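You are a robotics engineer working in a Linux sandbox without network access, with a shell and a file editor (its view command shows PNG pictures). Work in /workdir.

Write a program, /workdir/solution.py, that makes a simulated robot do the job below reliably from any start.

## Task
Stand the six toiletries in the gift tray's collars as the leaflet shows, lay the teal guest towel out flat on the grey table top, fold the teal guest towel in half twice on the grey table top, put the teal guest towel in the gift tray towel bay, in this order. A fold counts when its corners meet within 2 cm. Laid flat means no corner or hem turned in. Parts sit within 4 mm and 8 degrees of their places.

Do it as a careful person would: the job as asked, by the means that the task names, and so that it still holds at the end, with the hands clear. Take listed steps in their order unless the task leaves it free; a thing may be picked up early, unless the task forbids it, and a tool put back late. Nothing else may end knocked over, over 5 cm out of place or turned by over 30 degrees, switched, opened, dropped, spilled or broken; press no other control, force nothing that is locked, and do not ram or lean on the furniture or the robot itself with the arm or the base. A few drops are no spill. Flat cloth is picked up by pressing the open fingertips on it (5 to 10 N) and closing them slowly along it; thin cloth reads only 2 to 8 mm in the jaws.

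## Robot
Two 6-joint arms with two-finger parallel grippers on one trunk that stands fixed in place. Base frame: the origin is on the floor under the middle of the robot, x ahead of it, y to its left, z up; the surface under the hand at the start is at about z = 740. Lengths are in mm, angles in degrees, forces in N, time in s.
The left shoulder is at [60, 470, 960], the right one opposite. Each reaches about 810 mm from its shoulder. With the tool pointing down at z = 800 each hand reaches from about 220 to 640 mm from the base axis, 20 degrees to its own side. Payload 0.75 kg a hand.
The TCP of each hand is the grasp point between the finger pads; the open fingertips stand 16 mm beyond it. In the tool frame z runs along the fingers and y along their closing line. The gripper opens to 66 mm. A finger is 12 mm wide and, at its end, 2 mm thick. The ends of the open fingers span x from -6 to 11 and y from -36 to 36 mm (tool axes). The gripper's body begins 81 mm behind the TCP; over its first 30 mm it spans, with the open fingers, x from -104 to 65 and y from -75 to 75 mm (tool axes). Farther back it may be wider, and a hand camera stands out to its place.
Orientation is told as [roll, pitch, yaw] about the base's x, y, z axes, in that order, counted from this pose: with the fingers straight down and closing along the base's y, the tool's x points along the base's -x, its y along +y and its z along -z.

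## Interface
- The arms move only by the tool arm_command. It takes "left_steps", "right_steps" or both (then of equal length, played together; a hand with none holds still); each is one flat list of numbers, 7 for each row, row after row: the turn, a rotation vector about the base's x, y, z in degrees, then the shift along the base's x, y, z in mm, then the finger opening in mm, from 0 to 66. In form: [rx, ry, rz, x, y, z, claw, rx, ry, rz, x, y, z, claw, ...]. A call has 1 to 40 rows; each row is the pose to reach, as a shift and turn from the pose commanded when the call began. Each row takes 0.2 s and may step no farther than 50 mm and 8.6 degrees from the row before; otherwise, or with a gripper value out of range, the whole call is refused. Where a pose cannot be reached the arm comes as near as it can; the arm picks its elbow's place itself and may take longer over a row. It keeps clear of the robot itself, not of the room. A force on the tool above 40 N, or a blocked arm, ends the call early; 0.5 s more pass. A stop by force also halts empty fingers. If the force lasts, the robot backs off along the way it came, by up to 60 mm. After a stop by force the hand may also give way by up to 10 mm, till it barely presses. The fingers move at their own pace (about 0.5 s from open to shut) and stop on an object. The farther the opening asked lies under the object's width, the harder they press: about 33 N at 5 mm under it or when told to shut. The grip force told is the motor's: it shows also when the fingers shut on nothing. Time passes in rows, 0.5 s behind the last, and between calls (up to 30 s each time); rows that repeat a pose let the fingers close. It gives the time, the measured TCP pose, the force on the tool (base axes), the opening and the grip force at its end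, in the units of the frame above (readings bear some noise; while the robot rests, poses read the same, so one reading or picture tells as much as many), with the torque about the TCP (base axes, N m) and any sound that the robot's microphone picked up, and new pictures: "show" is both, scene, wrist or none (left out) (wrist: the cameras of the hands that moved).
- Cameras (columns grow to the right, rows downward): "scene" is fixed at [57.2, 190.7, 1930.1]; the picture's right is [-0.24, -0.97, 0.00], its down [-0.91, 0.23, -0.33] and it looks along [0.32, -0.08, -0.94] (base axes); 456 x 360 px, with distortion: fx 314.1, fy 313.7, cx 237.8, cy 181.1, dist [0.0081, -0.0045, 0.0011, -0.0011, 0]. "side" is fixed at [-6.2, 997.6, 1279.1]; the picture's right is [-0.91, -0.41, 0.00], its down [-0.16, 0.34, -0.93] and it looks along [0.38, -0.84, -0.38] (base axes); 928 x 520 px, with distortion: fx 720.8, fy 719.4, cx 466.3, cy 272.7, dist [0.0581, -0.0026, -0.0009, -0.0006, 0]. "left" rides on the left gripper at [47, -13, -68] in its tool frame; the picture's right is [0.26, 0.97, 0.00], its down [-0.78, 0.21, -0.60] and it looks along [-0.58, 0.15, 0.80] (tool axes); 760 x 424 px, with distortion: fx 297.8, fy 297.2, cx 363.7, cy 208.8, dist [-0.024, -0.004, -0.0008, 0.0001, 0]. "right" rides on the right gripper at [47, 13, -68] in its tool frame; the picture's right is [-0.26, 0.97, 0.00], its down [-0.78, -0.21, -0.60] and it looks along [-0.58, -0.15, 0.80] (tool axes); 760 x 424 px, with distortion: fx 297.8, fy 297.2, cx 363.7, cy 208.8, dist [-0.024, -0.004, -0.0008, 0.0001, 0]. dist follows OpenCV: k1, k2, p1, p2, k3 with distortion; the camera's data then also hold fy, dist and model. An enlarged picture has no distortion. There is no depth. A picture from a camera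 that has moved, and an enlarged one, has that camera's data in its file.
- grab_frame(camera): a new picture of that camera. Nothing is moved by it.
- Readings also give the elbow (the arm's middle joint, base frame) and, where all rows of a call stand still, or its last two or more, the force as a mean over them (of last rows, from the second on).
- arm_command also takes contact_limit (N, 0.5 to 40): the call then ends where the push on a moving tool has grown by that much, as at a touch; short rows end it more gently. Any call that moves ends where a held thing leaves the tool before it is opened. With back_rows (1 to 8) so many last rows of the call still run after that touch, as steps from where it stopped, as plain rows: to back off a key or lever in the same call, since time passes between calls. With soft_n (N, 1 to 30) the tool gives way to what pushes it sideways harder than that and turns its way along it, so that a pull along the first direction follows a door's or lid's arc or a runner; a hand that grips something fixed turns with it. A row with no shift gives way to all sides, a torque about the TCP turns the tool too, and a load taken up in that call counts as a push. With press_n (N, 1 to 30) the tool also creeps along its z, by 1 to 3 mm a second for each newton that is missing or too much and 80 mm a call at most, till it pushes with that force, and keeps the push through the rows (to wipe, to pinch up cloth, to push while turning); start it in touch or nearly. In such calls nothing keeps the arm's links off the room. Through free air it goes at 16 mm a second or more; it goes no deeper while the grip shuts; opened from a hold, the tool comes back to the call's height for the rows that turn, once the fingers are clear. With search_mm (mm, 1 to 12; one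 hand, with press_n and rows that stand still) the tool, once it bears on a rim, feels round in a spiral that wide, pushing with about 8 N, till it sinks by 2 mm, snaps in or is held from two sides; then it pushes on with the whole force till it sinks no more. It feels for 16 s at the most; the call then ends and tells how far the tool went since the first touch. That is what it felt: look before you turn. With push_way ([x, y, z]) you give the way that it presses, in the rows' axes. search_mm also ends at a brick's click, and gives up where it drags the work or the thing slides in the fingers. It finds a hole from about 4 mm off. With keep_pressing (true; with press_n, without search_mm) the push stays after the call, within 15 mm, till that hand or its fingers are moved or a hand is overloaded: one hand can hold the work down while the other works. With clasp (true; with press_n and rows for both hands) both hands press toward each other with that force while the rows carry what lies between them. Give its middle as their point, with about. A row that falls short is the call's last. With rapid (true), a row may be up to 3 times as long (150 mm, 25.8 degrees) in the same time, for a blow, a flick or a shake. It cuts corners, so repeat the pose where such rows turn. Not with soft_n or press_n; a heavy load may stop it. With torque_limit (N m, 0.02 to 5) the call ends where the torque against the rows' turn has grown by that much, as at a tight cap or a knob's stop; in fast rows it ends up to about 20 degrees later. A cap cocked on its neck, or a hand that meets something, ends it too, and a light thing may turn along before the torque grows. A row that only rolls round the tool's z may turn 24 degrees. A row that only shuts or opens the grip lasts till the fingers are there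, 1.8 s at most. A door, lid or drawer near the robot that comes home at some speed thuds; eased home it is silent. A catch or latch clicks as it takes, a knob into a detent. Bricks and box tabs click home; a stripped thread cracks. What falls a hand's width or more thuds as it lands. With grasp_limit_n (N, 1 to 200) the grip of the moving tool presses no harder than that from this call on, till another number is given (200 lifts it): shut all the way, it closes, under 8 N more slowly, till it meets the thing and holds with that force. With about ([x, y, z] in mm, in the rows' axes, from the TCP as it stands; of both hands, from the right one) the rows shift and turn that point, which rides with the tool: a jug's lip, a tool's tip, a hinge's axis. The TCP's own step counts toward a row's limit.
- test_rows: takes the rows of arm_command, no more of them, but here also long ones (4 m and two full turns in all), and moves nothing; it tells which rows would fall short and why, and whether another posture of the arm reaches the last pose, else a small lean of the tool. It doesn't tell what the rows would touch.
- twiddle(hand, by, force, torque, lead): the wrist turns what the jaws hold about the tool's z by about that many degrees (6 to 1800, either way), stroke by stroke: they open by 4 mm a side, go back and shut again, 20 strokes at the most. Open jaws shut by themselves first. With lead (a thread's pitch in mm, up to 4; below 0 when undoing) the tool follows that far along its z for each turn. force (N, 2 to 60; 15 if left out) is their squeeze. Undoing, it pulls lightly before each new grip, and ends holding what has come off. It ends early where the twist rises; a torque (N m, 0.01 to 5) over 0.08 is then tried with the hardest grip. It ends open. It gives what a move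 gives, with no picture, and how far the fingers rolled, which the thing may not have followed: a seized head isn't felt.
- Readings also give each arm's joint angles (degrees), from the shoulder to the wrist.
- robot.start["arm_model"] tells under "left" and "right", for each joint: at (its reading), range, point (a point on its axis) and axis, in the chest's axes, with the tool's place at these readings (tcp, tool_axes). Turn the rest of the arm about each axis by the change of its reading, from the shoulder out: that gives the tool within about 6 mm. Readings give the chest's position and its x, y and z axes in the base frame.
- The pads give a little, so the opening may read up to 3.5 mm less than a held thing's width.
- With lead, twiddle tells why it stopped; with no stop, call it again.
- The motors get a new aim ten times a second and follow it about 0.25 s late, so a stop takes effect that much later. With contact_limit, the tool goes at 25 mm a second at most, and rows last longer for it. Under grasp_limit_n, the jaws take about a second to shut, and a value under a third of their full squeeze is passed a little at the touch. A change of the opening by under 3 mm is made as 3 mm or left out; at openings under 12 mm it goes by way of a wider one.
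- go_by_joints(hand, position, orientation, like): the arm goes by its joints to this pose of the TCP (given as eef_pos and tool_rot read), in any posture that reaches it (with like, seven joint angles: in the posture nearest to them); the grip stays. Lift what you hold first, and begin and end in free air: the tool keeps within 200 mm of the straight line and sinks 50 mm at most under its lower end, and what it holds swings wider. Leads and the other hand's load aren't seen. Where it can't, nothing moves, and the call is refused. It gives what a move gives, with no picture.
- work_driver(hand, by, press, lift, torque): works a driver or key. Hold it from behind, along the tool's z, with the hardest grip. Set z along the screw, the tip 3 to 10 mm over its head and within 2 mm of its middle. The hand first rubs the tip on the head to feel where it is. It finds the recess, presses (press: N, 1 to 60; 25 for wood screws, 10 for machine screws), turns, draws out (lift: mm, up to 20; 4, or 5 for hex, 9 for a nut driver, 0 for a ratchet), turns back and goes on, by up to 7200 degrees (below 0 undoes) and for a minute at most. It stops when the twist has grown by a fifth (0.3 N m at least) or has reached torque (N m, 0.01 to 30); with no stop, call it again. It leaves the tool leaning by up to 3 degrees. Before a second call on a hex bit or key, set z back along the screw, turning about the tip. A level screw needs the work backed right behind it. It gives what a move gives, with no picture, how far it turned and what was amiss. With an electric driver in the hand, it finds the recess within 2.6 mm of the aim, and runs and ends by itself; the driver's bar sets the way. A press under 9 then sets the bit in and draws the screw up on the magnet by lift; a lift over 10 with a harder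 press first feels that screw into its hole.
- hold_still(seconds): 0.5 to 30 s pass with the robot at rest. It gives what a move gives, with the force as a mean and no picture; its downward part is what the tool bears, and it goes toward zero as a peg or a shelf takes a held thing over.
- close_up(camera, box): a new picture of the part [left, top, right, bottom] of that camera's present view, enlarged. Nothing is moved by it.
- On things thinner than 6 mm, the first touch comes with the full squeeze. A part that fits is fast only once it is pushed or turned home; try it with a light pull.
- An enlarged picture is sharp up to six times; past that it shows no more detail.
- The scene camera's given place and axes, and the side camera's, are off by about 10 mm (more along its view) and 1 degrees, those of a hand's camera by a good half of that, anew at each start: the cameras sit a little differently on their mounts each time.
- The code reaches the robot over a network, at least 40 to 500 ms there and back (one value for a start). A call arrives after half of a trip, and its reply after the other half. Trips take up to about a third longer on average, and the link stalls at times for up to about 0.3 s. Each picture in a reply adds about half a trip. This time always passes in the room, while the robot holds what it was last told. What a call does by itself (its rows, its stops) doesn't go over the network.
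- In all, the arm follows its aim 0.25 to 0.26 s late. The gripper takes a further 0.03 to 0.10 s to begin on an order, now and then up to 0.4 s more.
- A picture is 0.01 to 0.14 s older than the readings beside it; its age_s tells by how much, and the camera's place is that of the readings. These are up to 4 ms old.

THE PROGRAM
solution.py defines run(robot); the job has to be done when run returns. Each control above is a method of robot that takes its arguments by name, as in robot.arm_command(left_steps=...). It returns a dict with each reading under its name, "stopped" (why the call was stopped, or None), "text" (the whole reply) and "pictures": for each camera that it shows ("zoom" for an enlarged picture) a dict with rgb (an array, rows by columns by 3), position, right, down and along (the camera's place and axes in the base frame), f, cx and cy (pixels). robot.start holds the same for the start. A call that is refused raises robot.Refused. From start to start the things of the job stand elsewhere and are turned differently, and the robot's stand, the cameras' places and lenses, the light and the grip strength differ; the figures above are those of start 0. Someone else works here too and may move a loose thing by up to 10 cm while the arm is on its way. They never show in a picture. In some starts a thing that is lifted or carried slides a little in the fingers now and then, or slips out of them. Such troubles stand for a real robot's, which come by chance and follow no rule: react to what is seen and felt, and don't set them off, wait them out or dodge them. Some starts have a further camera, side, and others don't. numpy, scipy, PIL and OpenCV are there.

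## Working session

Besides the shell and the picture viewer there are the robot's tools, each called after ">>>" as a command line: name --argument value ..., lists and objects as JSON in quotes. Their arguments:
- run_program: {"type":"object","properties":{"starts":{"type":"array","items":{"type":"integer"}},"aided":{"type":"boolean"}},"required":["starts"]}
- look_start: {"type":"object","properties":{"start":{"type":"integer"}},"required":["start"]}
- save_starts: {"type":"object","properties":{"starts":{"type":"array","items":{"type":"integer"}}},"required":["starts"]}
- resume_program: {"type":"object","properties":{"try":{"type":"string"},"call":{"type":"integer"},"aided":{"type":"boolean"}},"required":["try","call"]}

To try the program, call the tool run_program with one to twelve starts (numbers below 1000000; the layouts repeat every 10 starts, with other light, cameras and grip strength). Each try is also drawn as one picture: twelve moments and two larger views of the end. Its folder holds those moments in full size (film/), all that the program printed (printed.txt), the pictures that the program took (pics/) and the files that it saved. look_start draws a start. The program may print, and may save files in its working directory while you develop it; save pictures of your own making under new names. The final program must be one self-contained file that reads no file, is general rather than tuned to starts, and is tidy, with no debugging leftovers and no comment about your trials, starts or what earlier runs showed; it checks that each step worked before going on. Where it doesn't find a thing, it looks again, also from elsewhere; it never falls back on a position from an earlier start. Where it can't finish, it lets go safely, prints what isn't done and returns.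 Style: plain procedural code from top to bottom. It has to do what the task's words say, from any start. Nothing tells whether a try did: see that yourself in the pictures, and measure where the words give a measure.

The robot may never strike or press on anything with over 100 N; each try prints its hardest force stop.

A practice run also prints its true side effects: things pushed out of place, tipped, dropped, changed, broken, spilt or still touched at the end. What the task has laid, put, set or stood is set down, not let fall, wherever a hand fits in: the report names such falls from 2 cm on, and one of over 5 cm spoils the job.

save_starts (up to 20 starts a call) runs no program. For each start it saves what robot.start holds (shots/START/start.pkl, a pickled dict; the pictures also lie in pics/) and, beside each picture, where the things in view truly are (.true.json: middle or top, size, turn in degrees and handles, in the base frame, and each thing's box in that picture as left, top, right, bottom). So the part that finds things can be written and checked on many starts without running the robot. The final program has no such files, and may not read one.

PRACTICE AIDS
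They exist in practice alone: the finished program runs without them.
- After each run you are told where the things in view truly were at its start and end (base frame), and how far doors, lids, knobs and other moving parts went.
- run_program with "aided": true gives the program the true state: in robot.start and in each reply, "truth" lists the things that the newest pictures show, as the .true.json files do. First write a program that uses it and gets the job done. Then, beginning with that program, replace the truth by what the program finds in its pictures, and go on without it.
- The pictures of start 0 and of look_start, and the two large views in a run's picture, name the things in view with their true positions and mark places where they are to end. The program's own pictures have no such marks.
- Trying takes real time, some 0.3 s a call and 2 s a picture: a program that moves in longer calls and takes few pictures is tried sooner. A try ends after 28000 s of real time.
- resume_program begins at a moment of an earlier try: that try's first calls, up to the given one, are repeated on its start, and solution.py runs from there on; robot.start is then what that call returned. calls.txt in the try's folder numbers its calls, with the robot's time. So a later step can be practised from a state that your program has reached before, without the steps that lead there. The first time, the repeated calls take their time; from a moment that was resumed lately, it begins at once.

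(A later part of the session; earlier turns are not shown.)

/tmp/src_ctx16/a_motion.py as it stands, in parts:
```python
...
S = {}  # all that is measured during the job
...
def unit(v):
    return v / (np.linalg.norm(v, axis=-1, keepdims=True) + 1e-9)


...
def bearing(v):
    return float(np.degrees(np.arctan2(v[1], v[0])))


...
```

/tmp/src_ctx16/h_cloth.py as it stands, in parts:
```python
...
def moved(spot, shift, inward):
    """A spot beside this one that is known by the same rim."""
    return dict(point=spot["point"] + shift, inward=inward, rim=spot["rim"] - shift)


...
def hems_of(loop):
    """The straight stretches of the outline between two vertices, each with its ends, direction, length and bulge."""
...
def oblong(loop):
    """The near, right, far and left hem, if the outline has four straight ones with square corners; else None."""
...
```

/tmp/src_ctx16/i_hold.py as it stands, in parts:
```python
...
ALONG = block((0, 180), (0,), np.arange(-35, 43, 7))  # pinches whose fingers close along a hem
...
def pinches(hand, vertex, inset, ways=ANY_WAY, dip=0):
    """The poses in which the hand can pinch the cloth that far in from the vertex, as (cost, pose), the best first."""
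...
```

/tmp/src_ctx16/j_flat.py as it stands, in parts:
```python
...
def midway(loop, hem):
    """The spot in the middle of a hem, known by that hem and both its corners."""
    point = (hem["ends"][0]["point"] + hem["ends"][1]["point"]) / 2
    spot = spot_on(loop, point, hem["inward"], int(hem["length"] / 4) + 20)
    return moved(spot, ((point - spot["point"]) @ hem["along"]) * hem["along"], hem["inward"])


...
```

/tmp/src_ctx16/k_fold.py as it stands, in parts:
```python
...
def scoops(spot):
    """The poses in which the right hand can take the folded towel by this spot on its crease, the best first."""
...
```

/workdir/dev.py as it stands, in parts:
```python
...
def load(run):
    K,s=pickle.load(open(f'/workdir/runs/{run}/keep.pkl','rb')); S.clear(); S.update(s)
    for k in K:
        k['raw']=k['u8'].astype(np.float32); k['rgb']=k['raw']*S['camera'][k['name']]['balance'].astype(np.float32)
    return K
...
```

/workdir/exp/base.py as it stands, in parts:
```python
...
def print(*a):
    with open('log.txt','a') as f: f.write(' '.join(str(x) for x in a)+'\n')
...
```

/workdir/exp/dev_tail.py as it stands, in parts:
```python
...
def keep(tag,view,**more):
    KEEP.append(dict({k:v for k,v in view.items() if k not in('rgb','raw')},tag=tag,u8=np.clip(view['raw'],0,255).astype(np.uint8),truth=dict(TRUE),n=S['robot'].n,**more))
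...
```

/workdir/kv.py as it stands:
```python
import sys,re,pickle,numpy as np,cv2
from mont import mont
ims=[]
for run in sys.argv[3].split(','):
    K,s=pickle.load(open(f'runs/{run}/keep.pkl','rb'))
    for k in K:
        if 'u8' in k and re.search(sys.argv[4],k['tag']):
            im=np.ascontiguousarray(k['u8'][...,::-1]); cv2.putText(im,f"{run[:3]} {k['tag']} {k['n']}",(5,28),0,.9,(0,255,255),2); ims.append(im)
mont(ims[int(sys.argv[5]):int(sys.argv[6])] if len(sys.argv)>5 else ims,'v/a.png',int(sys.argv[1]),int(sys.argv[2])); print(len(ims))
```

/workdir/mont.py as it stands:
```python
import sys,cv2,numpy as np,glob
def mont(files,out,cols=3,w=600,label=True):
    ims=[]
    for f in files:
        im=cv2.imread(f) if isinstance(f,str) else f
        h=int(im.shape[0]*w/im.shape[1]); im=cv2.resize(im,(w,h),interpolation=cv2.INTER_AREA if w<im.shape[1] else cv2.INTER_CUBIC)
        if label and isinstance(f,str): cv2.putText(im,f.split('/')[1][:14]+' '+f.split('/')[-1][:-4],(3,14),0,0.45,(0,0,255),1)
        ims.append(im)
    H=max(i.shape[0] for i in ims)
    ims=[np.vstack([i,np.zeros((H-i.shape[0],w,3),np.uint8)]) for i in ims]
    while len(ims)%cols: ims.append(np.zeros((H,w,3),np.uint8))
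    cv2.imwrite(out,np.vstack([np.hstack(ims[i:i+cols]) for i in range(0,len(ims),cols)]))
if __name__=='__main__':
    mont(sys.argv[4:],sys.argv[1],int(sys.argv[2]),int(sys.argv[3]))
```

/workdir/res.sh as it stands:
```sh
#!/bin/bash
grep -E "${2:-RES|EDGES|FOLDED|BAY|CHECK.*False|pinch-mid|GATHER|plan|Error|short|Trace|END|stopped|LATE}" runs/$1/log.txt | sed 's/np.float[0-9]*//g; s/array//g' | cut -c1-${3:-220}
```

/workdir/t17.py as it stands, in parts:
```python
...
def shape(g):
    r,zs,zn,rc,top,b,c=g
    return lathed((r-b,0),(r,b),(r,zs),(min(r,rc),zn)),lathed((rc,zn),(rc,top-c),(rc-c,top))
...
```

View /workdir/v/a.png

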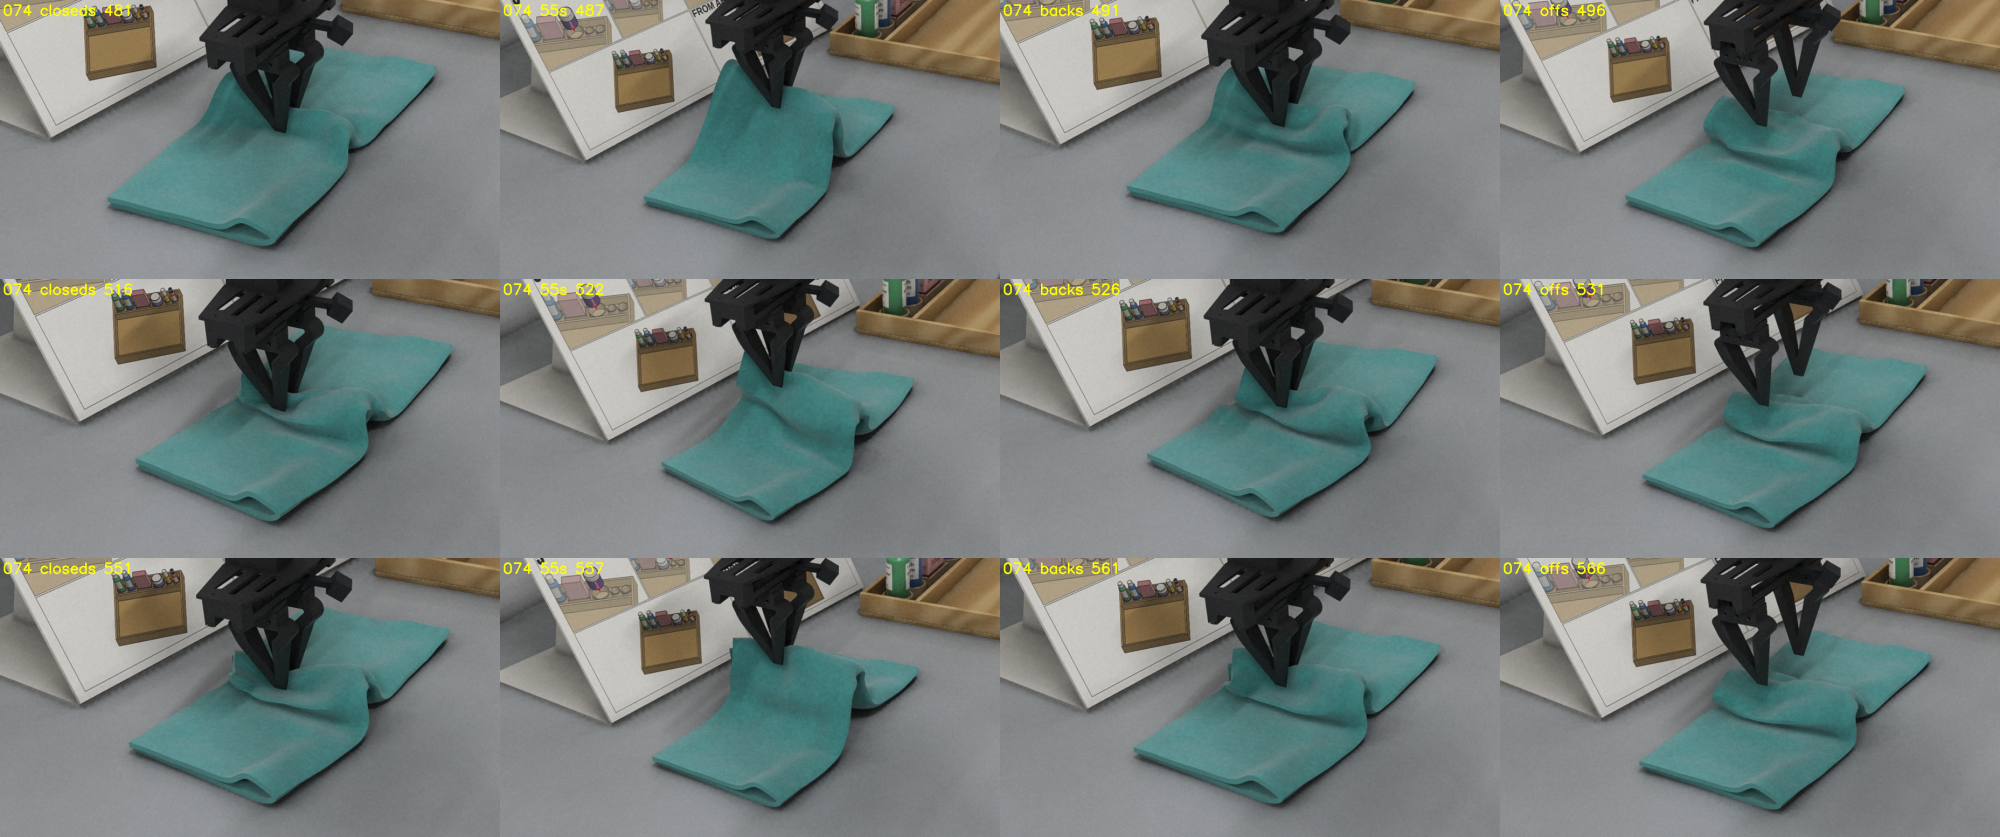

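```bash
cd /workdir && for s in 14 35 32 33 39; do echo "== $s"; grep -E "RES(2|down|rolled|scooped|y[0-9]+|laid|3) " runs/073_start$s/log.txt | sed 's/np.float[0-9]*//g; s/array//g' | cut -c1-190; done; grep -A3 -B3 "#538" runs/074_start11/log.txt | cut -c1-330; cat src/e_room.py
```

```text
== 14
RESlaid spread 11.4 ABCD [[-1, -6, 3], [1, 5, 9], [2, 5, 15], [-1, -3, 19]] [231.0, 244.0] [('l', [320.0, 99.0, 754.0], 8.0)]
RES2 spread 11.4 ABCD [[-2, -6, 3], [1, 5, 9], [1, 5, 15], [-1, -3, 19]] [232.0, 249.0] []
RESdown spread 11.4 ABCD [[-2, -6, 3], [1, 5, 9], [1, 5, 15], [-1, -3, 19]] [232.0, 249.0] [('r', [320.0, 91.0, 751.0], 62.0)]
RESrolled spread 10.4 ABCD [[-2, -5, 3], [1, 5, 9], [1, 5, 15], [-1, -5, 19]] [232.0, 246.0] [('r', [327.0, 111.0, 750.0], 24.0)]
RESscooped spread 12.0 ABCD [[-2, -4, 3], [1, 6, 9], [1, 6, 16], [1, -6, 19]] [233.0, 252.0] [('r', [328.0, 125.0, 751.0], 8.4)]
RESy260 spread 16.1 ABCD [[-3, -4, 3], [1, 6, 9], [2, 6, 15], [0, -10, 20]] [238.0, -6.0] [('r', [310.0, -142.0, 787.0], 8.2)]
RESy120 spread 15.1 ABCD [[-2, -4, 3], [1, 6, 9], [2, 6, 16], [0, -9, 20]] [255.0, -179.0] [('r', [323.0, -286.0, 835.0], 8.2)]
RESy10 spread 13.6 ABCD [[-4, -1, 10], [1, 4, 22], [3, 5, 32], [-1, -8, 28]] [256.0, -283.0] [('r', [319.0, -390.0, 831.0], 8.2)]
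RESlaid spread 17.1 ABCD [[-4, -2, 9], [0, 6, 15], [2, 6, 22], [0, -10, 26]] [254.0, -334.0] [('r', [321.0, -481.0, 767.0], 8.2)]
RES3 spread 17.0 ABCD [[-3, -2, 9], [1, 5, 15], [2, 7, 22], [1, -10, 26]] [254.0, -334.0] []
== 35
RESlaid spread 16.3 ABCD [[-4, -6, 3], [-4, 4, 14], [2, 8, 16], [8, -7, 23]] [232.0, 241.0] [('l', [314.0, 97.0, 755.0], 8.1)]
RES2 spread 16.2 ABCD [[-4, -6, 3], [-4, 4, 14], [2, 9, 16], [8, -6, 23]] [232.0, 241.0] []
RESdown spread 16.2 ABCD [[-4, -6, 3], [-4, 4, 14], [2, 9, 16], [8, -6, 23]] [232.0, 241.0] [('r', [321.0, 90.0, 751.0], 62.1)]
RESrolled spread 16.2 ABCD [[-5, -6, 3], [-5, 4, 14], [1, 8, 16], [8, -6, 23]] [233.0, 236.0] [('r', [329.0, 110.0, 751.0], 24.1)]
RESscooped spread 17.0 ABCD [[-4, -6, 3], [-4, 4, 14], [0, 9, 16], [8, -6, 23]] [230.0, 239.0] [('r', [328.0, 124.0, 750.0], 9.0)]
RESy260 spread 16.5 ABCD [[-6, -5, 3], [-4, 4, 14], [3, 8, 17], [7, -8, 23]] [238.0, 95.0] [('r', [307.0, -41.0, 780.0], 8.4)]
RESy120 spread 17.5 ABCD [[-6, -5, 3], [-3, 5, 14], [3, 9, 17], [7, -8, 23]] [256.0, -43.0] [('r', [322.0, -172.0, 801.0], 8.4)]
RESy10 spread 20.6 ABCD [[-6, 6, 41], [-4, 0, 57], [4, 5, 62], [6, -10, 60]] [254.0, -170.0] [('r', [323.0, -281.0, 796.0], 8.4)]
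RESlaid spread 19.1 ABCD [[-6, -1, 9], [-4, 4, 21], [4, 8, 23], [6, -11, 29]] [257.0, -230.0] [('r', [327.0, -376.0, 766.0], 8.4)]
RES3 spread 18.1 ABCD [[-6, -1, 9], [-4, 4, 21], [4, 8, 23], [6, -10, 28]] [257.0, -230.0] []
== 32
RESlaid spread 18.6 ABCD [[4, -5, 3], [-4, 5, 10], [-8, 6, 16], [8, -5, 20]] [410.0, 232.0] [('l', [348.0, 79.0, 752.0], 8.6)]
RES2 spread 19.2 ABCD [[4, -6, 3], [-4, 4, 9], [-7, 6, 16], [8, -6, 20]] [411.0, 238.0] []
RESdown spread 19.2 ABCD [[4, -6, 3], [-4, 4, 9], [-7, 6, 16], [8, -6, 20]] [411.0, 238.0] [('r', [344.0, 75.0, 751.0], 62.7)]
RESrolled spread 18.6 ABCD [[4, -5, 3], [-4, 5, 9], [-8, 6, 16], [8, -5, 20]] [410.0, 243.0] [('r', [352.0, 98.0, 751.0], 25.6)]
RESscooped spread 20.5 ABCD [[4, -4, 3], [-4, 6, 10], [-7, 6, 16], [8, -8, 20]] [413.0, 250.0] [('r', [357.0, 111.0, 748.0], 10.2)]
RESy260 spread 20.5 ABCD [[3, -5, 3], [-3, 6, 10], [-7, 7, 16], [7, -8, 20]] [387.0, -7.0] [('r', [322.0, -140.0, 785.0], 9.3)]
RESy120 spread 20.5 ABCD [[3, -5, 3], [-4, 5, 9], [-7, 7, 16], [7, -8, 21]] [399.0, -177.0] [('r', [336.0, -280.0, 834.0], 9.3)]
RESy10 spread 23.3 ABCD [[3, -5, 9], [-3, 6, 16], [-8, 8, 23], [8, -9, 25]] [400.0, -286.0] [('r', [337.0, -384.0, 830.0], 9.3)]
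RESlaid spread 23.3 ABCD [[3, -4, 9], [-4, 6, 17], [-8, 8, 23], [8, -9, 26]] [397.0, -332.0] [('r', [337.0, -477.0, 767.0], 9.3)]
RES3 spread 23.3 ABCD [[3, -4, 9], [-4, 6, 17], [-8, 8, 23], [8, -9, 25]] [397.0, -332.0] []
== 33
RESlaid spread 39.2 ABCD [[1, 2, 4], [-6, 20, 5], [-2, -6, 16], [7, -16, 20]] [397.0, 242.0] [('l', [337.0, 78.0, 751.0], 10.3)]
RES2 spread 40.2 ABCD [[1, 2, 4], [-6, 21, 4], [-1, -7, 16], [7, -17, 20]] [397.0, 243.0] []
RESdown spread 40.2 ABCD [[1, 2, 4], [-6, 21, 4], [-1, -7, 16], [7, -17, 20]] [397.0, 243.0] [('r', [349.0, 69.0, 750.0], 62.1)]
RESrolled spread 39.6 ABCD [[0, 2, 4], [-6, 20, 5], [-2, -6, 16], [8, -16, 20]] [396.0, 246.0] [('r', [358.0, 92.0, 750.0], 25.9)]
RESscooped spread 40.3 ABCD [[0, 2, 4], [-8, 21, 4], [-2, -7, 16], [8, -16, 20]] [396.0, 253.0] [('r', [364.0, 103.0, 747.0], 10.1)]
RESy260 spread 41.5 ABCD [[1, 3, 4], [-5, 22, 4], [-2, -6, 16], [6, -18, 20]] [393.0, 100.0] [('r', [341.0, -46.0, 780.0], 8.8)]
RESy120 spread 39.8 ABCD [[0, 2, 4], [-6, 21, 4], [-2, -6, 16], [6, -17, 20]] [400.0, -70.0] [('r', [350.0, -184.0, 836.0], 8.8)]
RESy10 spread 30.4 ABCD [[2, 6, 10], [-6, 12, 41], [-2, -4, 27], [8, -14, 27]] [398.0, -184.0] [('r', [345.0, -291.0, 834.0], 8.8)]
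RESlaid spread 43.4 ABCD [[1, 4, 10], [-5, 22, 12], [-2, -6, 22], [6, -20, 25]] [403.0, -228.0] [('r', [345.0, -381.0, 768.0], 8.8)]
RES3 spread 42.4 ABCD [[1, 4, 10], [-5, 22, 12], [-2, -6, 22], [6, -19, 25]] [403.0, -228.0] []
== 39
RESlaid spread 40.0 ABCD [[-4, 4, 3], [-9, 18, 4], [2, -7, 15], [12, -16, 20]] [447.0, 220.0] [('l', [395.0, 60.0, 757.0], 7.0)]
RES2 spread 39.4 ABCD [[-4, 4, 3], [-8, 18, 4], [2, -8, 15], [12, -16, 20]] [446.0, 236.0] []
RESdown spread 39.4 ABCD [[-4, 4, 3], [-8, 18, 4], [2, -8, 15], [12, -16, 20]] [446.0, 236.0] [('r', [398.0, 68.0, 753.0], 62.5)]
RESrolled spread 40.0 ABCD [[-5, 4, 3], [-9, 18, 4], [2, -8, 15], [12, -16, 20]] [446.0, 236.0] [('r', [406.0, 82.0, 751.0], 24.2)]
RESscooped spread 40.2 ABCD [[-5, 4, 3], [-10, 18, 4], [2, -7, 15], [13, -15, 20]] [442.0, 247.0] [('r', [414.0, 99.0, 755.0], 8.5)]
RESy260 spread 41.1 ABCD [[-4, 5, 3], [-8, 20, 4], [2, -7, 15], [10, -17, 19]] [428.0, -52.0] [('r', [380.0, -194.0, 782.0], 8.2)]
RESy120 spread 41.1 ABCD [[-4, 5, 3], [-8, 19, 4], [2, -7, 15], [10, -18, 19]] [438.0, -188.0] [('r', [388.0, -324.0, 797.0], 8.2)]
RESy10 spread 40.9 ABCD [[-1, 8, 26], [-7, 20, 26], [0, -10, 52], [8, -18, 54]] [442.0, -306.0] [('r', [387.0, -432.0, 794.0], 8.2)]
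RESlaid spread 39.4 ABCD [[-2, 5, 9], [-8, 19, 11], [0, -8, 21], [8, -17, 26]] [442.0, -382.0] [('r', [386.0, -531.0, 768.0], 8.2)]
RES3 spread 38.5 ABCD [[-2, 5, 9], [-8, 19, 11], [0, -8, 21], [8, -16, 26]] [442.0, -382.0] []
FOLDED 1 False [ 14.7 -31.6] 0.87 True
RES1 far-near [0. 4.] [-1.  5.] z [743. 743. 750. 749.]
#537 t=857 real=490 move<travel<park r n=15 [ 292.1 -492.7 1048.1] F=[6.6 0.6 4.5] o=66.0 g=0.1    
#538 t=862 real=497 move<travel<take_crease l n=15 [491.1  54.3 795. ] F=[-3.4  3.9  2.7] o=45.4 g=0.0  stopped in row 15 (left hand): the force on the tool passed its limit at 40 N (the readings are from after the stop); the commanded pose is now the measured one  
#539 grab_frame left look<look_<sight_vertex<sight_vertex_<take_crease
   sight left [497.1 -20.  740. ] -> [499.9 -14.1 740. ] true [573. -13. 750.]
#540 t=864 real=502 move<together<together_<take_crease l n=6 [502.5 224.9 780.2] F=[13.3 -7.1 -4.3] o=45.4 g=0.0    


# ---------------------------------------------------------------- keeping clear

PALM = np.array([[(-104, -75, -127), (65, 75, -97)], [(-145, -75, -240), (65, 75, -127)],
                 [(30, -35, -100), (65, 35, -68)]], float)
FINGER = np.array([[(-9, 0, -20), (10, 6, 0)], [(-14, 0, -50), (18, 14, -20)], [(-23, 0, -97), (30, 28, -50)]], float)
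PALM_CORNERS = np.concatenate([block(*box.T) for box in PALM])
PALM_SKIN = np.concatenate([block(*np.linspace(*box, 4).T) for box in PALM])
HAND_CORE = np.array([[x, side * y, z] for x, y, z in ((0, 22, -25), (0, 42, -115), (-35, 35, -195)) for side in (-1, 1)])


def hand_boxes(hand, width):
    """Boxes that enclose the hand and what it holds, in sets, each with its frame in the hand's."""
    finger = FINGER + Y * width / 2
    sets = [((np.zeros(3), np.eye(3)), np.concatenate([PALM, finger, np.sort(finger * [1, -1, 1], axis=1)]))]
    if hand in S["held"]:
        name, grip = S["held"][hand]
        sets.append((grip, np.array([[item_points(name).min(0), item_points(name).max(0)]])))
    return sets


def obstacles(but=None, heap=True):
    """Points on all that stands on the table."""
    points = [leaflet_points(), placed(S["tray"], frame_edges(0, TRAY_HALF, TRAY_HALF, TRAY_RIM, 1, 12)[0])]
    for name, pose in S["item"].items():
        if name != but and name not in [held for held, _ in S["held"].values()]:
            skin = block(np.linspace(-26, 26, 6), (-12, 12), (70,)) if name == "soap" else item_points(name)[::4]
            points += [placed(pose, skin * [1, 1, share]) for share in (1, 0.75, 0.5, 0.2)]
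    return np.concatenate(points + [S["heap"]] * heap)


def clearance(pose, boxes, points):
    """The least distance from the boxes at the pose to the points, and from the palm to the table."""
    least = placed(pose, PALM_CORNERS)[:, 2].min() - TABLE
    for frame, bounds in boxes:
        local = placed(inverse(chain(pose, frame)), points)
        local = local[np.abs(local).max(1) < 330]
        gaps = np.maximum(np.maximum(bounds[:, :1] - local, local - bounds[:, 1:]), 0)
        least = min(least, np.sqrt(np.square(gaps).sum(-1).min(initial=1e4)))
    return least


def other_hand(hand):
    return placed(hand_pose(OTHER[hand]), PALM_SKIN)


def trunk_gap(hand, pose):
    """How much nearer the hand may come to the robot's own trunk, in front of it or above it."""
    core, palm = placed(forward(hand, read_joints(hand, pose)), HAND_CORE), placed(pose, PALM_CORNERS)
    return min(np.maximum(core[:, 0] - 218, core[:, 2] - 900).min(), np.maximum(palm[:, 0] - 135, palm[:, 2] - 960).min())


def raised(pose, z):
    return at(pose[0], max(z, pose[0][2])), pose[1]


def facing(hand, point):
    """The yaw of the hand when its arm points straight at the point."""
    return bearing(point - S["arm"][hand]["shoulder"])


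def route_margin(hand, start, route, boxes, points):
    """The least clearance along the straight lines through the poses; negative if the arm cannot follow."""
    least, q = 100.0, read_joints(hand, start)
    for pose in route:
        step = step_between(start, pose)
        count = int(max(length(step[3:]) / 15, length(step[:3]) / 6)) + 1
        for i in range(1, count + 1):
            here = nudged(start, step * i / count)
            q, before = read_joints(hand, here), q
            if slack(hand, here) < -1 or np.abs(q - before).max() > 40:
                return -1.0
            least = min(least, clearance(here, boxes, points), trunk_gap(hand, here) + 30)
        start = pose
    return least


def route_to(hand, goal):
    """The simplest way to the goal that keeps well clear of everything, or else the clearest."""
    start, boxes, points = hand_pose(hand), hand_boxes(hand, S["arm"][hand]["claw"]), np.r_[obstacles(), other_hand(hand)]
    wanted = min(30.0, *(0.9 * min(clearance(pose, boxes, points), trunk_gap(hand, pose) + 30) for pose in (start, goal)))
    swung = true_pose(hand, (joints_now(hand) + read_joints(hand, goal)) / 2)
    shoulder = S["arm"][hand]["shoulder"]
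    near = shoulder + 360 * heading(facing(hand, swung[0])), attitude(facing(hand, swung[0]))
    routes = [[goal], [swung, goal]]
    for z in (890, 940, 1060):
        ends = raised(start, z), raised(goal, z)
        routes += [[ends[0], *middle, ends[1], goal] for middle in ([], [raised(swung, z)], [(at(near[0], z), near[1])])]
    margins = []
    for route in routes:
        margins.append(route_margin(hand, start, route, boxes, points))
        if margins[-1] >= max(wanted, 1):
            break
    if max(margins) < 0 or clearance(goal, boxes, obstacles(heap=False)) <= 0:
        raise GiveUp("the %s hand has no clear way" % hand)
    return routes[len(margins) - 1 - int(np.argmax(margins[::-1]))]


def travel(hand, goal, **options):
    return go(hand, *route_to(hand, goal), **options)


def park(hand):
    """Take the hand out of the other's way and out of the pictures."""
    goal = at(S["arm"][hand]["shoulder"] + [235, 20 * SIDE[hand], 0], 1040), attitude(0)
    if length(hand_pose(hand)[0] - goal[0]) > 40:
        travel(hand, goal, pace=42)


def pose_to_see(hand, target, axes, distance):
    """The pose with these axes in which the hand's camera has the target just above the fingertips."""
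    eye, lens_axes = S["camera"][hand]["given"]
    return target - axes @ (eye + distance * unit(lens_axes[:, 2] - 0.2 * lens_axes[:, 1])), axes
```

```bash
cd /workdir && python3 kv.py 2 760 074_start11 '^(closed|55)$' && cp v/a.png v/b.png; ls runs/073_start37/pics | awk -F_ '$1>=850 && $1<=853' ; python3 pv.py 2 700 073_start37 852 853 ; cat pv.py
```

```text
6
332 332
import sys,glob,re,cv2,numpy as np
from mont import mont
def pics(run):
    calls=[int(re.match(r'#(\d+)',l).group(1)) for l in open(f'runs/{run}/log.txt') if re.match(r'#\d+ (grab_frame|close_up)',l)]
    fs=sorted([f for f in glob.glob(f'runs/{run}/pics/*.png') if not f.split('/')[-1].startswith('000')],key=lambda f:int(f.split('/')[-1].split('_')[0]))
    return dict(zip(calls,fs)),len(calls),len(fs)
if __name__=='__main__':
    run=sys.argv[3]; P,a,b=pics(run); print(a,b)
    ims=[]
    for n in sys.argv[4:]:
        im=cv2.imread(P[int(n)]); cv2.putText(im,n,(5,30),0,1,(0,255,255),2); ims.append(im)
    mont(ims,'v/a.png',int(sys.argv[1]),int(sys.argv[2]))Traceback (most recent call last):
  File "/workdir/pv.py", line 11, in <module>
    im=cv2.imread(P[int(n)]); cv2.putText(im,n,(5,30),0,1,(0,255,255),2); ims.append(im)
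                  ~^^^^^^^^
KeyError: 852
```

View /workdir/v/b.png

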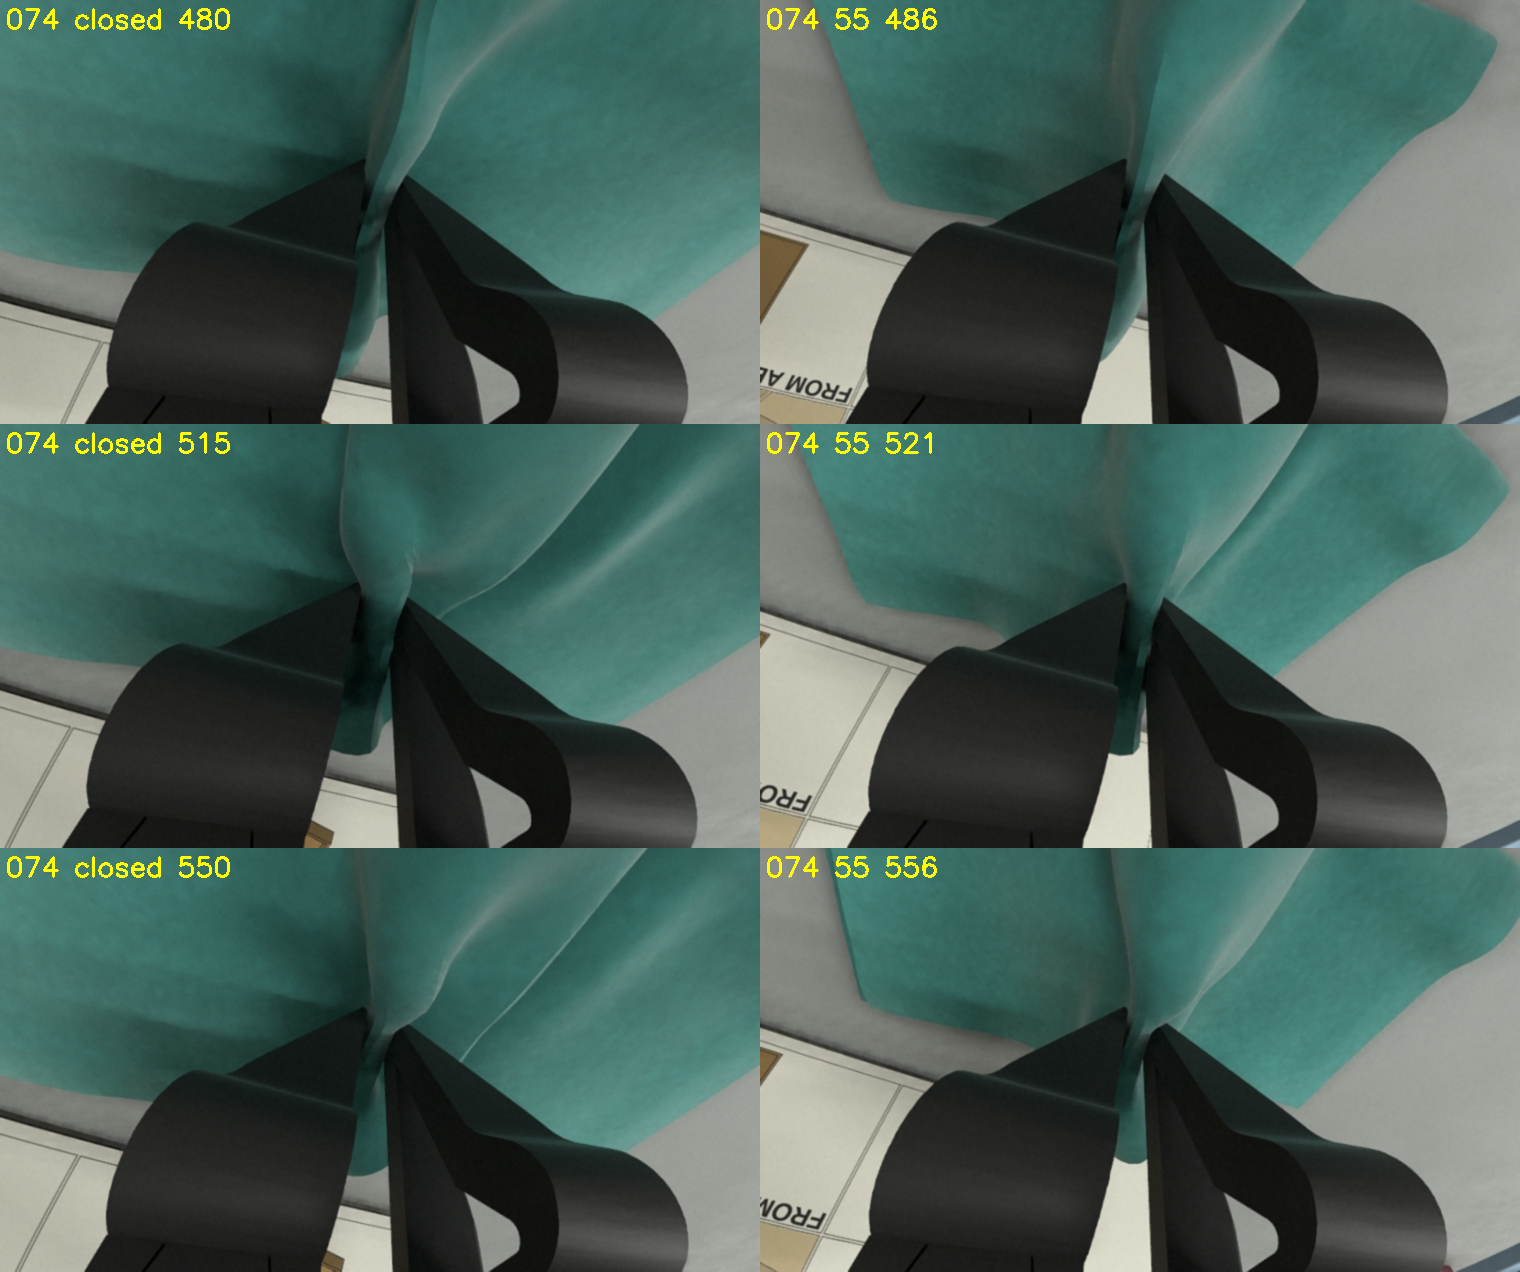

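View /workdir/v/a.png

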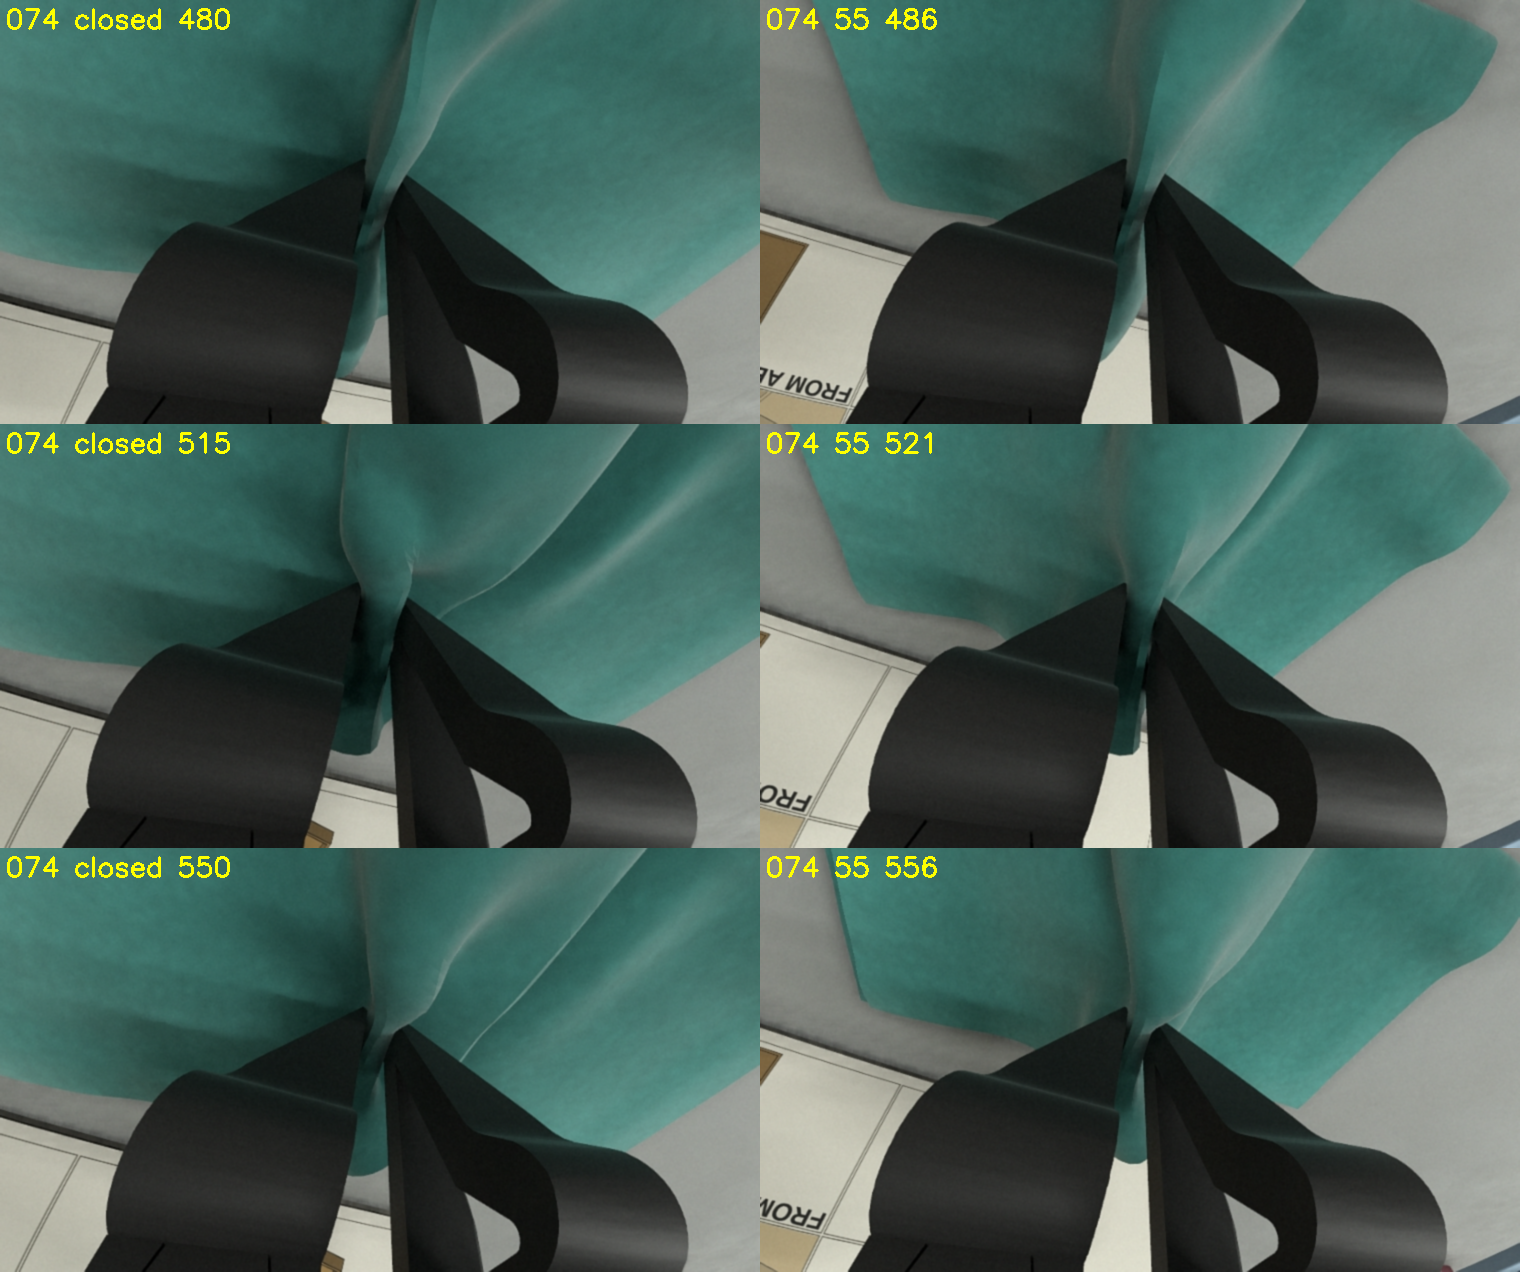

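```bash
cd /workdir && python3 kv.py 2 900 071_start11,072_start11 '^(down)$' && cp v/a.png v/b.png; grep -E "^#(849|850|851|852|853) " runs/073_start37/log.txt | cut -c1-200;  python3 pv.py 2 700 073_start37 $(grep -B3 -- "-> None" runs/073_start37/log.txt | grep "grab_frame left" | head -1 | cut -d' ' -f1 | tr -d '#'); cp v/a.png v/c.png; python3 pv.py 2 700 073_start36 $(grep -B3 -- "-> None" runs/073_start36/log.txt | grep "grab_frame left.*take_crease" | head -1 | cut -d' ' -f1 | tr -d '#'); python3 -c "
import cv2,numpy as np
a,b,c=[cv2.imread('v/%s.png'%n) for n in 'bca']
r=np.hstack([b[:,:700],c[:,:700]]); r=cv2.resize(r,(a.shape[1],int(r.shape[0]*a.shape[1]/r.shape[1]))); cv2.imwrite('v/a.png',np.vstack([a,r]))"
```

```text
1
#849 grab_frame left look<look_<survey_towel<survey_<w
#850 grab_frame right look<look_<survey_towel<survey_<w
#851 t=1487 real=3522 move<travel<park r n=15 [ 290.8 -492.7 1044.8] F=[6.9 0.4 3.8] o=65.7 g=0.0    
#852 t=1491 real=3525 move<travel<take_crease l n=15 [457.3  38.6 773.3] F=[-13.9  15.3   1.9] o=59.8 g=0.0    
#853 grab_frame left look<look_<sight_vertex<sight_vertex_<take_crease
332 332
307 307
```

View /workdir/v/a.png

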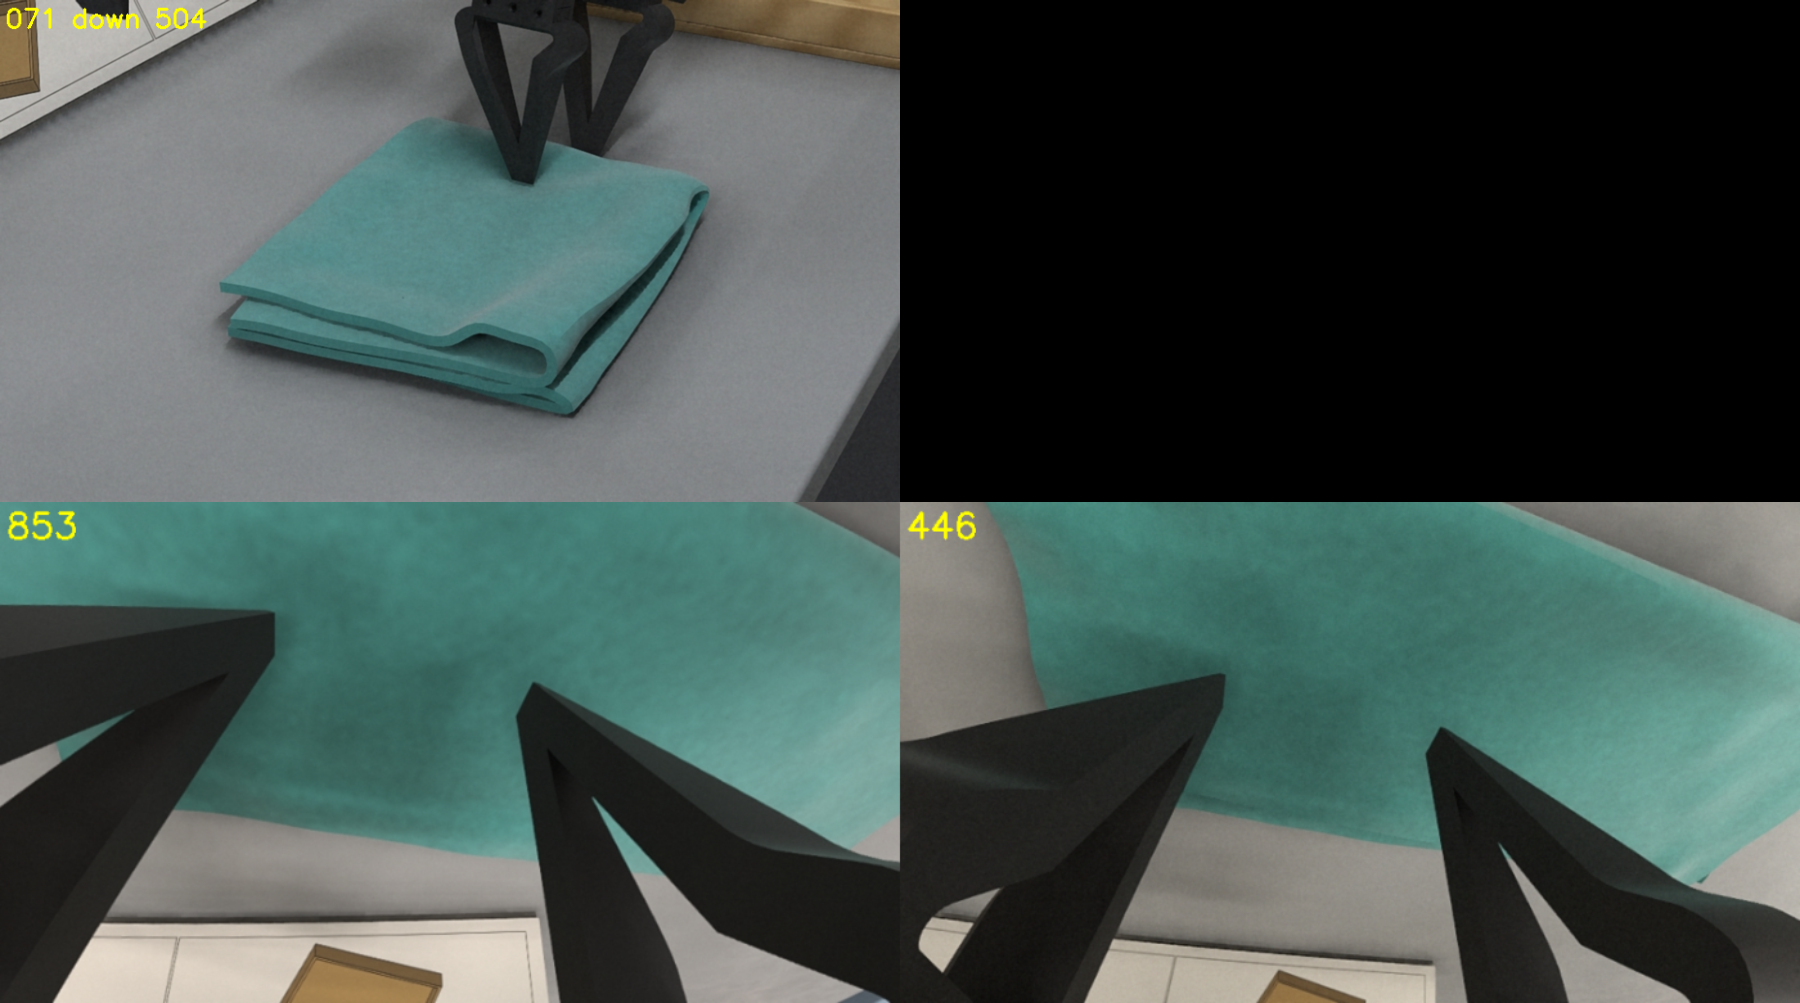

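```bash
cd /workdir && cat t55.py; cat > t63.py <<'E'
exec(open('dev.py').read())
def setup(run,n):
    K,s=pickle.load(open(f'runs/{run}/keep.pkl','rb')); S.clear(); S.update(pickle.load(open(f'runs/{run}/state_{n}.pkl','rb')))
    return [k for k in K if k.get('n')==n and 'loop' in k][0]
k=setup('073_start37',691 if 0 else int(sys.argv[1])); loop=k['loop']; hems=oblong(loop)
ends, sides = [midway(loop, hem) for hem in hems[1::2]], [midway(loop, hem) for hem in hems[::2]]
along, middle = unit(ends[1]["point"] - ends[0]["point"]), (sides[0]["point"] + sides[1]["point"]) / 2
print(along,middle,S['leaflet'][0],bearing(S['leaflet'][1][:,0]),S['tray'][0],S['near edge'],S['left edge'])
for off in (0,10,20): print(off,[(round(c,1),round(bearing(-p[1][:,0])),round(np.degrees(np.arccos(-p[1][2,2])))) for c,p in pinches("left", dict(point=middle+off*X, inward=np.cross(along, Z)), 0, ALONG)])
k=setup('073_start36',int(sys.argv[2])); loop=k['loop']; print(k['C'],S['tray'][0],S['leaflet'][0],bearing(S['leaflet'][1][:,0]),S['near edge'],S['left edge'])
hem=max(hems_of(loop), key=lambda hem: hem["inward"][1]); spot=midway(loop,hem); print(spot['point'],hem['inward'],hem['length'])
for a in (0,10,20): print(a,len(scoops(moved(spot,a*X,hem['inward']))))
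E
grep -E "MARK|VARIANT" runs/073_start37/log.txt | awk '/VARIANT/ || ($2>=686 && $2<=700)'; grep -E "MARK|VARIANT" runs/073_start36/log.txt | awk '/VARIANT/ || ($2>=472 && $2<=490)'; tail -25 runs/073_start38/log.txt | cut -c1-200; grep VARIANT runs/073_start38/log.txt
```

```text
exec(open('t52.py').read().split("if __name__")[0])
log=print; note=lambda *a:0
def rect(c,a,b):
    m=np.zeros((400,700),bool); m[int((c[0]-a/2-80)/2):int((c[0]+a/2-80)/2),int((c[1]-b/2+700)/2):int((c[1]+b/2+700)/2)]=True; return outline_of(m,MAP_LOW,2.0)
def fold(poses,ends,gape,plies,targets):
    t=time.time(); plan=plan_drape(poses,targets)
    print('   ',len(targets),plan and (plan[0][0][:2],round(bearing(plan[0][1][:,0])),[[round(np.degrees(np.arcsin(abs(q[1][2,1])))) for q in p[5:]] for p in plan[1].values()]),[(round(bearing(-p[1][:,0])),round(np.degrees(np.arccos(-p[1][2,2])))) for p in poses.values()],round(time.time()-t,1)); S['f']=plan and plan[0]; return S['f']
park=lambda h:0
other_hand=lambda h: np.empty((0,3))
def edges():
    S['near edge']=max(S['tray'][0][0]-185,203); S['left edge']=S['tray'][0][1]+1007
if __name__=='__main__':
  for l in range(10):
    layout(l); edges(); choose_place(); y,near=S['place']; print(l,y,near,S['tray'][0]); t=time.time()
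    loop=rect((near+146,y),292,351); f=fold_once(loop,oblong(loop))
    if not f: continue
    loop=rect(placed(f,-65*X),146,351); t=time.time(); fold_again(loop); f=S['f']; print('   t',round(time.time()-t,1))
    if not f: continue
    pts=obstacles(heap=False)
    for c,p in scoops(dict(point=f[0]-10*Y,inward=Y)):
        P=bay_path(p,-90); print('    scoop',round(c),round(bearing(-p[1][:,0])),round(np.degrees(np.arcsin(p[1][2,0]))),round(np.degrees(np.arcsin(p[1][2,1]))),[round(min(g(q) for q in P[1:])) for g in (lambda q:slack('right',q),lambda q:trunk_gap('right',q),lambda q:clearance(q,hand_boxes(None,12),pts))],read_joints('right',P[0]).round(),read_joints('right',P[-1]).round())
VARIANT 3 20.0 0.0 [(150, 90), (20, 90), (-40, 45)]
MARK  691
MARK  697
VARIANT 4 10.0 20.0 [(0, 52), (-50, 36)]
MARK  477
MARK  485
#794 t=1561 real=3744 press<gather<w<w l n=10 [371.7 250.6 744.2] F=[-4.   3.4 10. ] o=4.1 g=33.1 r n=10 [369.2 -62.9 745.5] F=[-2.5 -3.8 11. ] o=4.1 g=33.2 {'press_n': 7, 'push_way': [0, 0, -1]}   
#795 t=1562 real=3748 set_claws<gather<w<w l n=2 [371.7 250.6 744.3] F=[-3.7  2.2  9.2] o=4.1 g=32.9 r n=2 [369.2 -62.9 745.5] F=[-2.9 -3.2  9.8] o=4.1 g=33.1    
   GATHER take_crease 7 True [('l', 4.1), ('r', 4.1)]
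   pinch-mid [('l', array([  5.2, -19.9])), ('r', array([19.2, 22.1]))]
RESULT take_crease True 795 3748
#796 t=1564 real=3752 move<together<together_<fold l n=4 [367.2 253.8 781.7] F=[-2.1 -1.9 -5.4] o=3.9 g=33.1 r n=4 [363.9 -68.5 774.8] F=[ 0.   2.4 -5.4] o=4.1 g=33.3    
   plan [410. 110. 740.] 180.0 [[69, 69, 69, 53, 45], [68, 68, 68, 60, 52]]
#797 t=1571 real=3770 move<together<together_<drape l n=25 [573.9 269.3 908.3] F=[-7.1  5.   3.2] o=3.9 g=33.1 r n=25 [571.4 -45.9 912.2] F=[-4.2 -4.7  2.5] o=3.9 g=32.6    
#798 t=1576 real=3782 move<together<together_<drape l n=18 [408.  269.6 752.6] F=[ 4.2 -4.8 -8.6] o=3.9 g=33.4 r n=18 [405.4 -53.9 757.9] F=[ 3.7  8.3 -7.4] o=3.9 g=32.7    
#799 t=1578 real=3787 move<together<together_<leave_crease l n=4 [417.2 274.4 761.4] F=[-3.6  2.  -6.7] o=32.2 g=0.0 r n=4 [416.9 -55.2 766.3] F=[-0.7  0.  -6.6] o=32.0 g=0.0    
#800 t=1580 real=3791 move<together<together_<leave_crease l n=8 [391.8 267.5 854.3] F=[ 0.1  1.4 -5.9] o=32.2 g=0.1 r n=8 [393.5 -51.9 860.4] F=[ 0.8  0.1 -5.7] o=32.0 g=0.1    
RESULT fold_once True 800 3791
#801 t=1582 real=3792 move<stand_off<survey_towel<survey_ l n=1 [391.4 266.2 879.8] F=[-1.4  0.4 -6.8] o=66.0 g=0.0 r n=1 [393.1 -51.8 879.3] F=[ 0.9 -0.7 -6.1] o=66.0 g=0.0    
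#802 t=1584 real=3794 move<travel<stand_off l n=9 [ 334.1  399.6 1129. ] F=[-7.3  0.2 -6.9] o=66.0 g=0.0    
#803 t=1587 real=3795 move<travel<stand_off r n=8 [ 334.5 -176.6 1133. ] F=[-7.2 -5.8 -7. ] o=66.0 g=0.0    
#804 grab_frame left look<look_<survey_towel<survey_<w
#805 grab_frame right look<look_<survey_towel<survey_<w
SHOW  [[536, 280, 749], [540, 279, 744], [534, -74, 743], [517, -71, 766]] open 0.52 top 766.0 hems [(142, 4), (354, 6), (141, 3), (359, 2)]
MARK  805
FOLDED 1 True [0.1 8.3] 0.99 True
RES1 far-near [-4.  1.] [-17.   3.] z [744. 743. 766. 749.]
#806 t=1592 real=3801 move<travel<park r n=15 [ 287.4 -491.7 1046.4] F=[4.7 1.4 3.7] o=66.0 g=0.1    
#807 t=1593 real=3803 set_claws<stand_clear l n=2 [ 334.5  399.3 1131. ] F=[-5.4 -1.  -4.6] o=66.0 g=0.0 r n=2 [ 287.2 -491.8 1046.1] F=[4.8 1.2 2.7] o=66.0 g=0.2    
#808 t=1597 real=3806 move<travel<park l n=15 [ 292.1  490.5 1042.3] F=[ 4.3 -0.5  4.7] o=66.0 g=0.1    
END 808 3806
VARIANT 7 20.0 20.0 [(150, 90), (20, 90), (-40, 45)]
```

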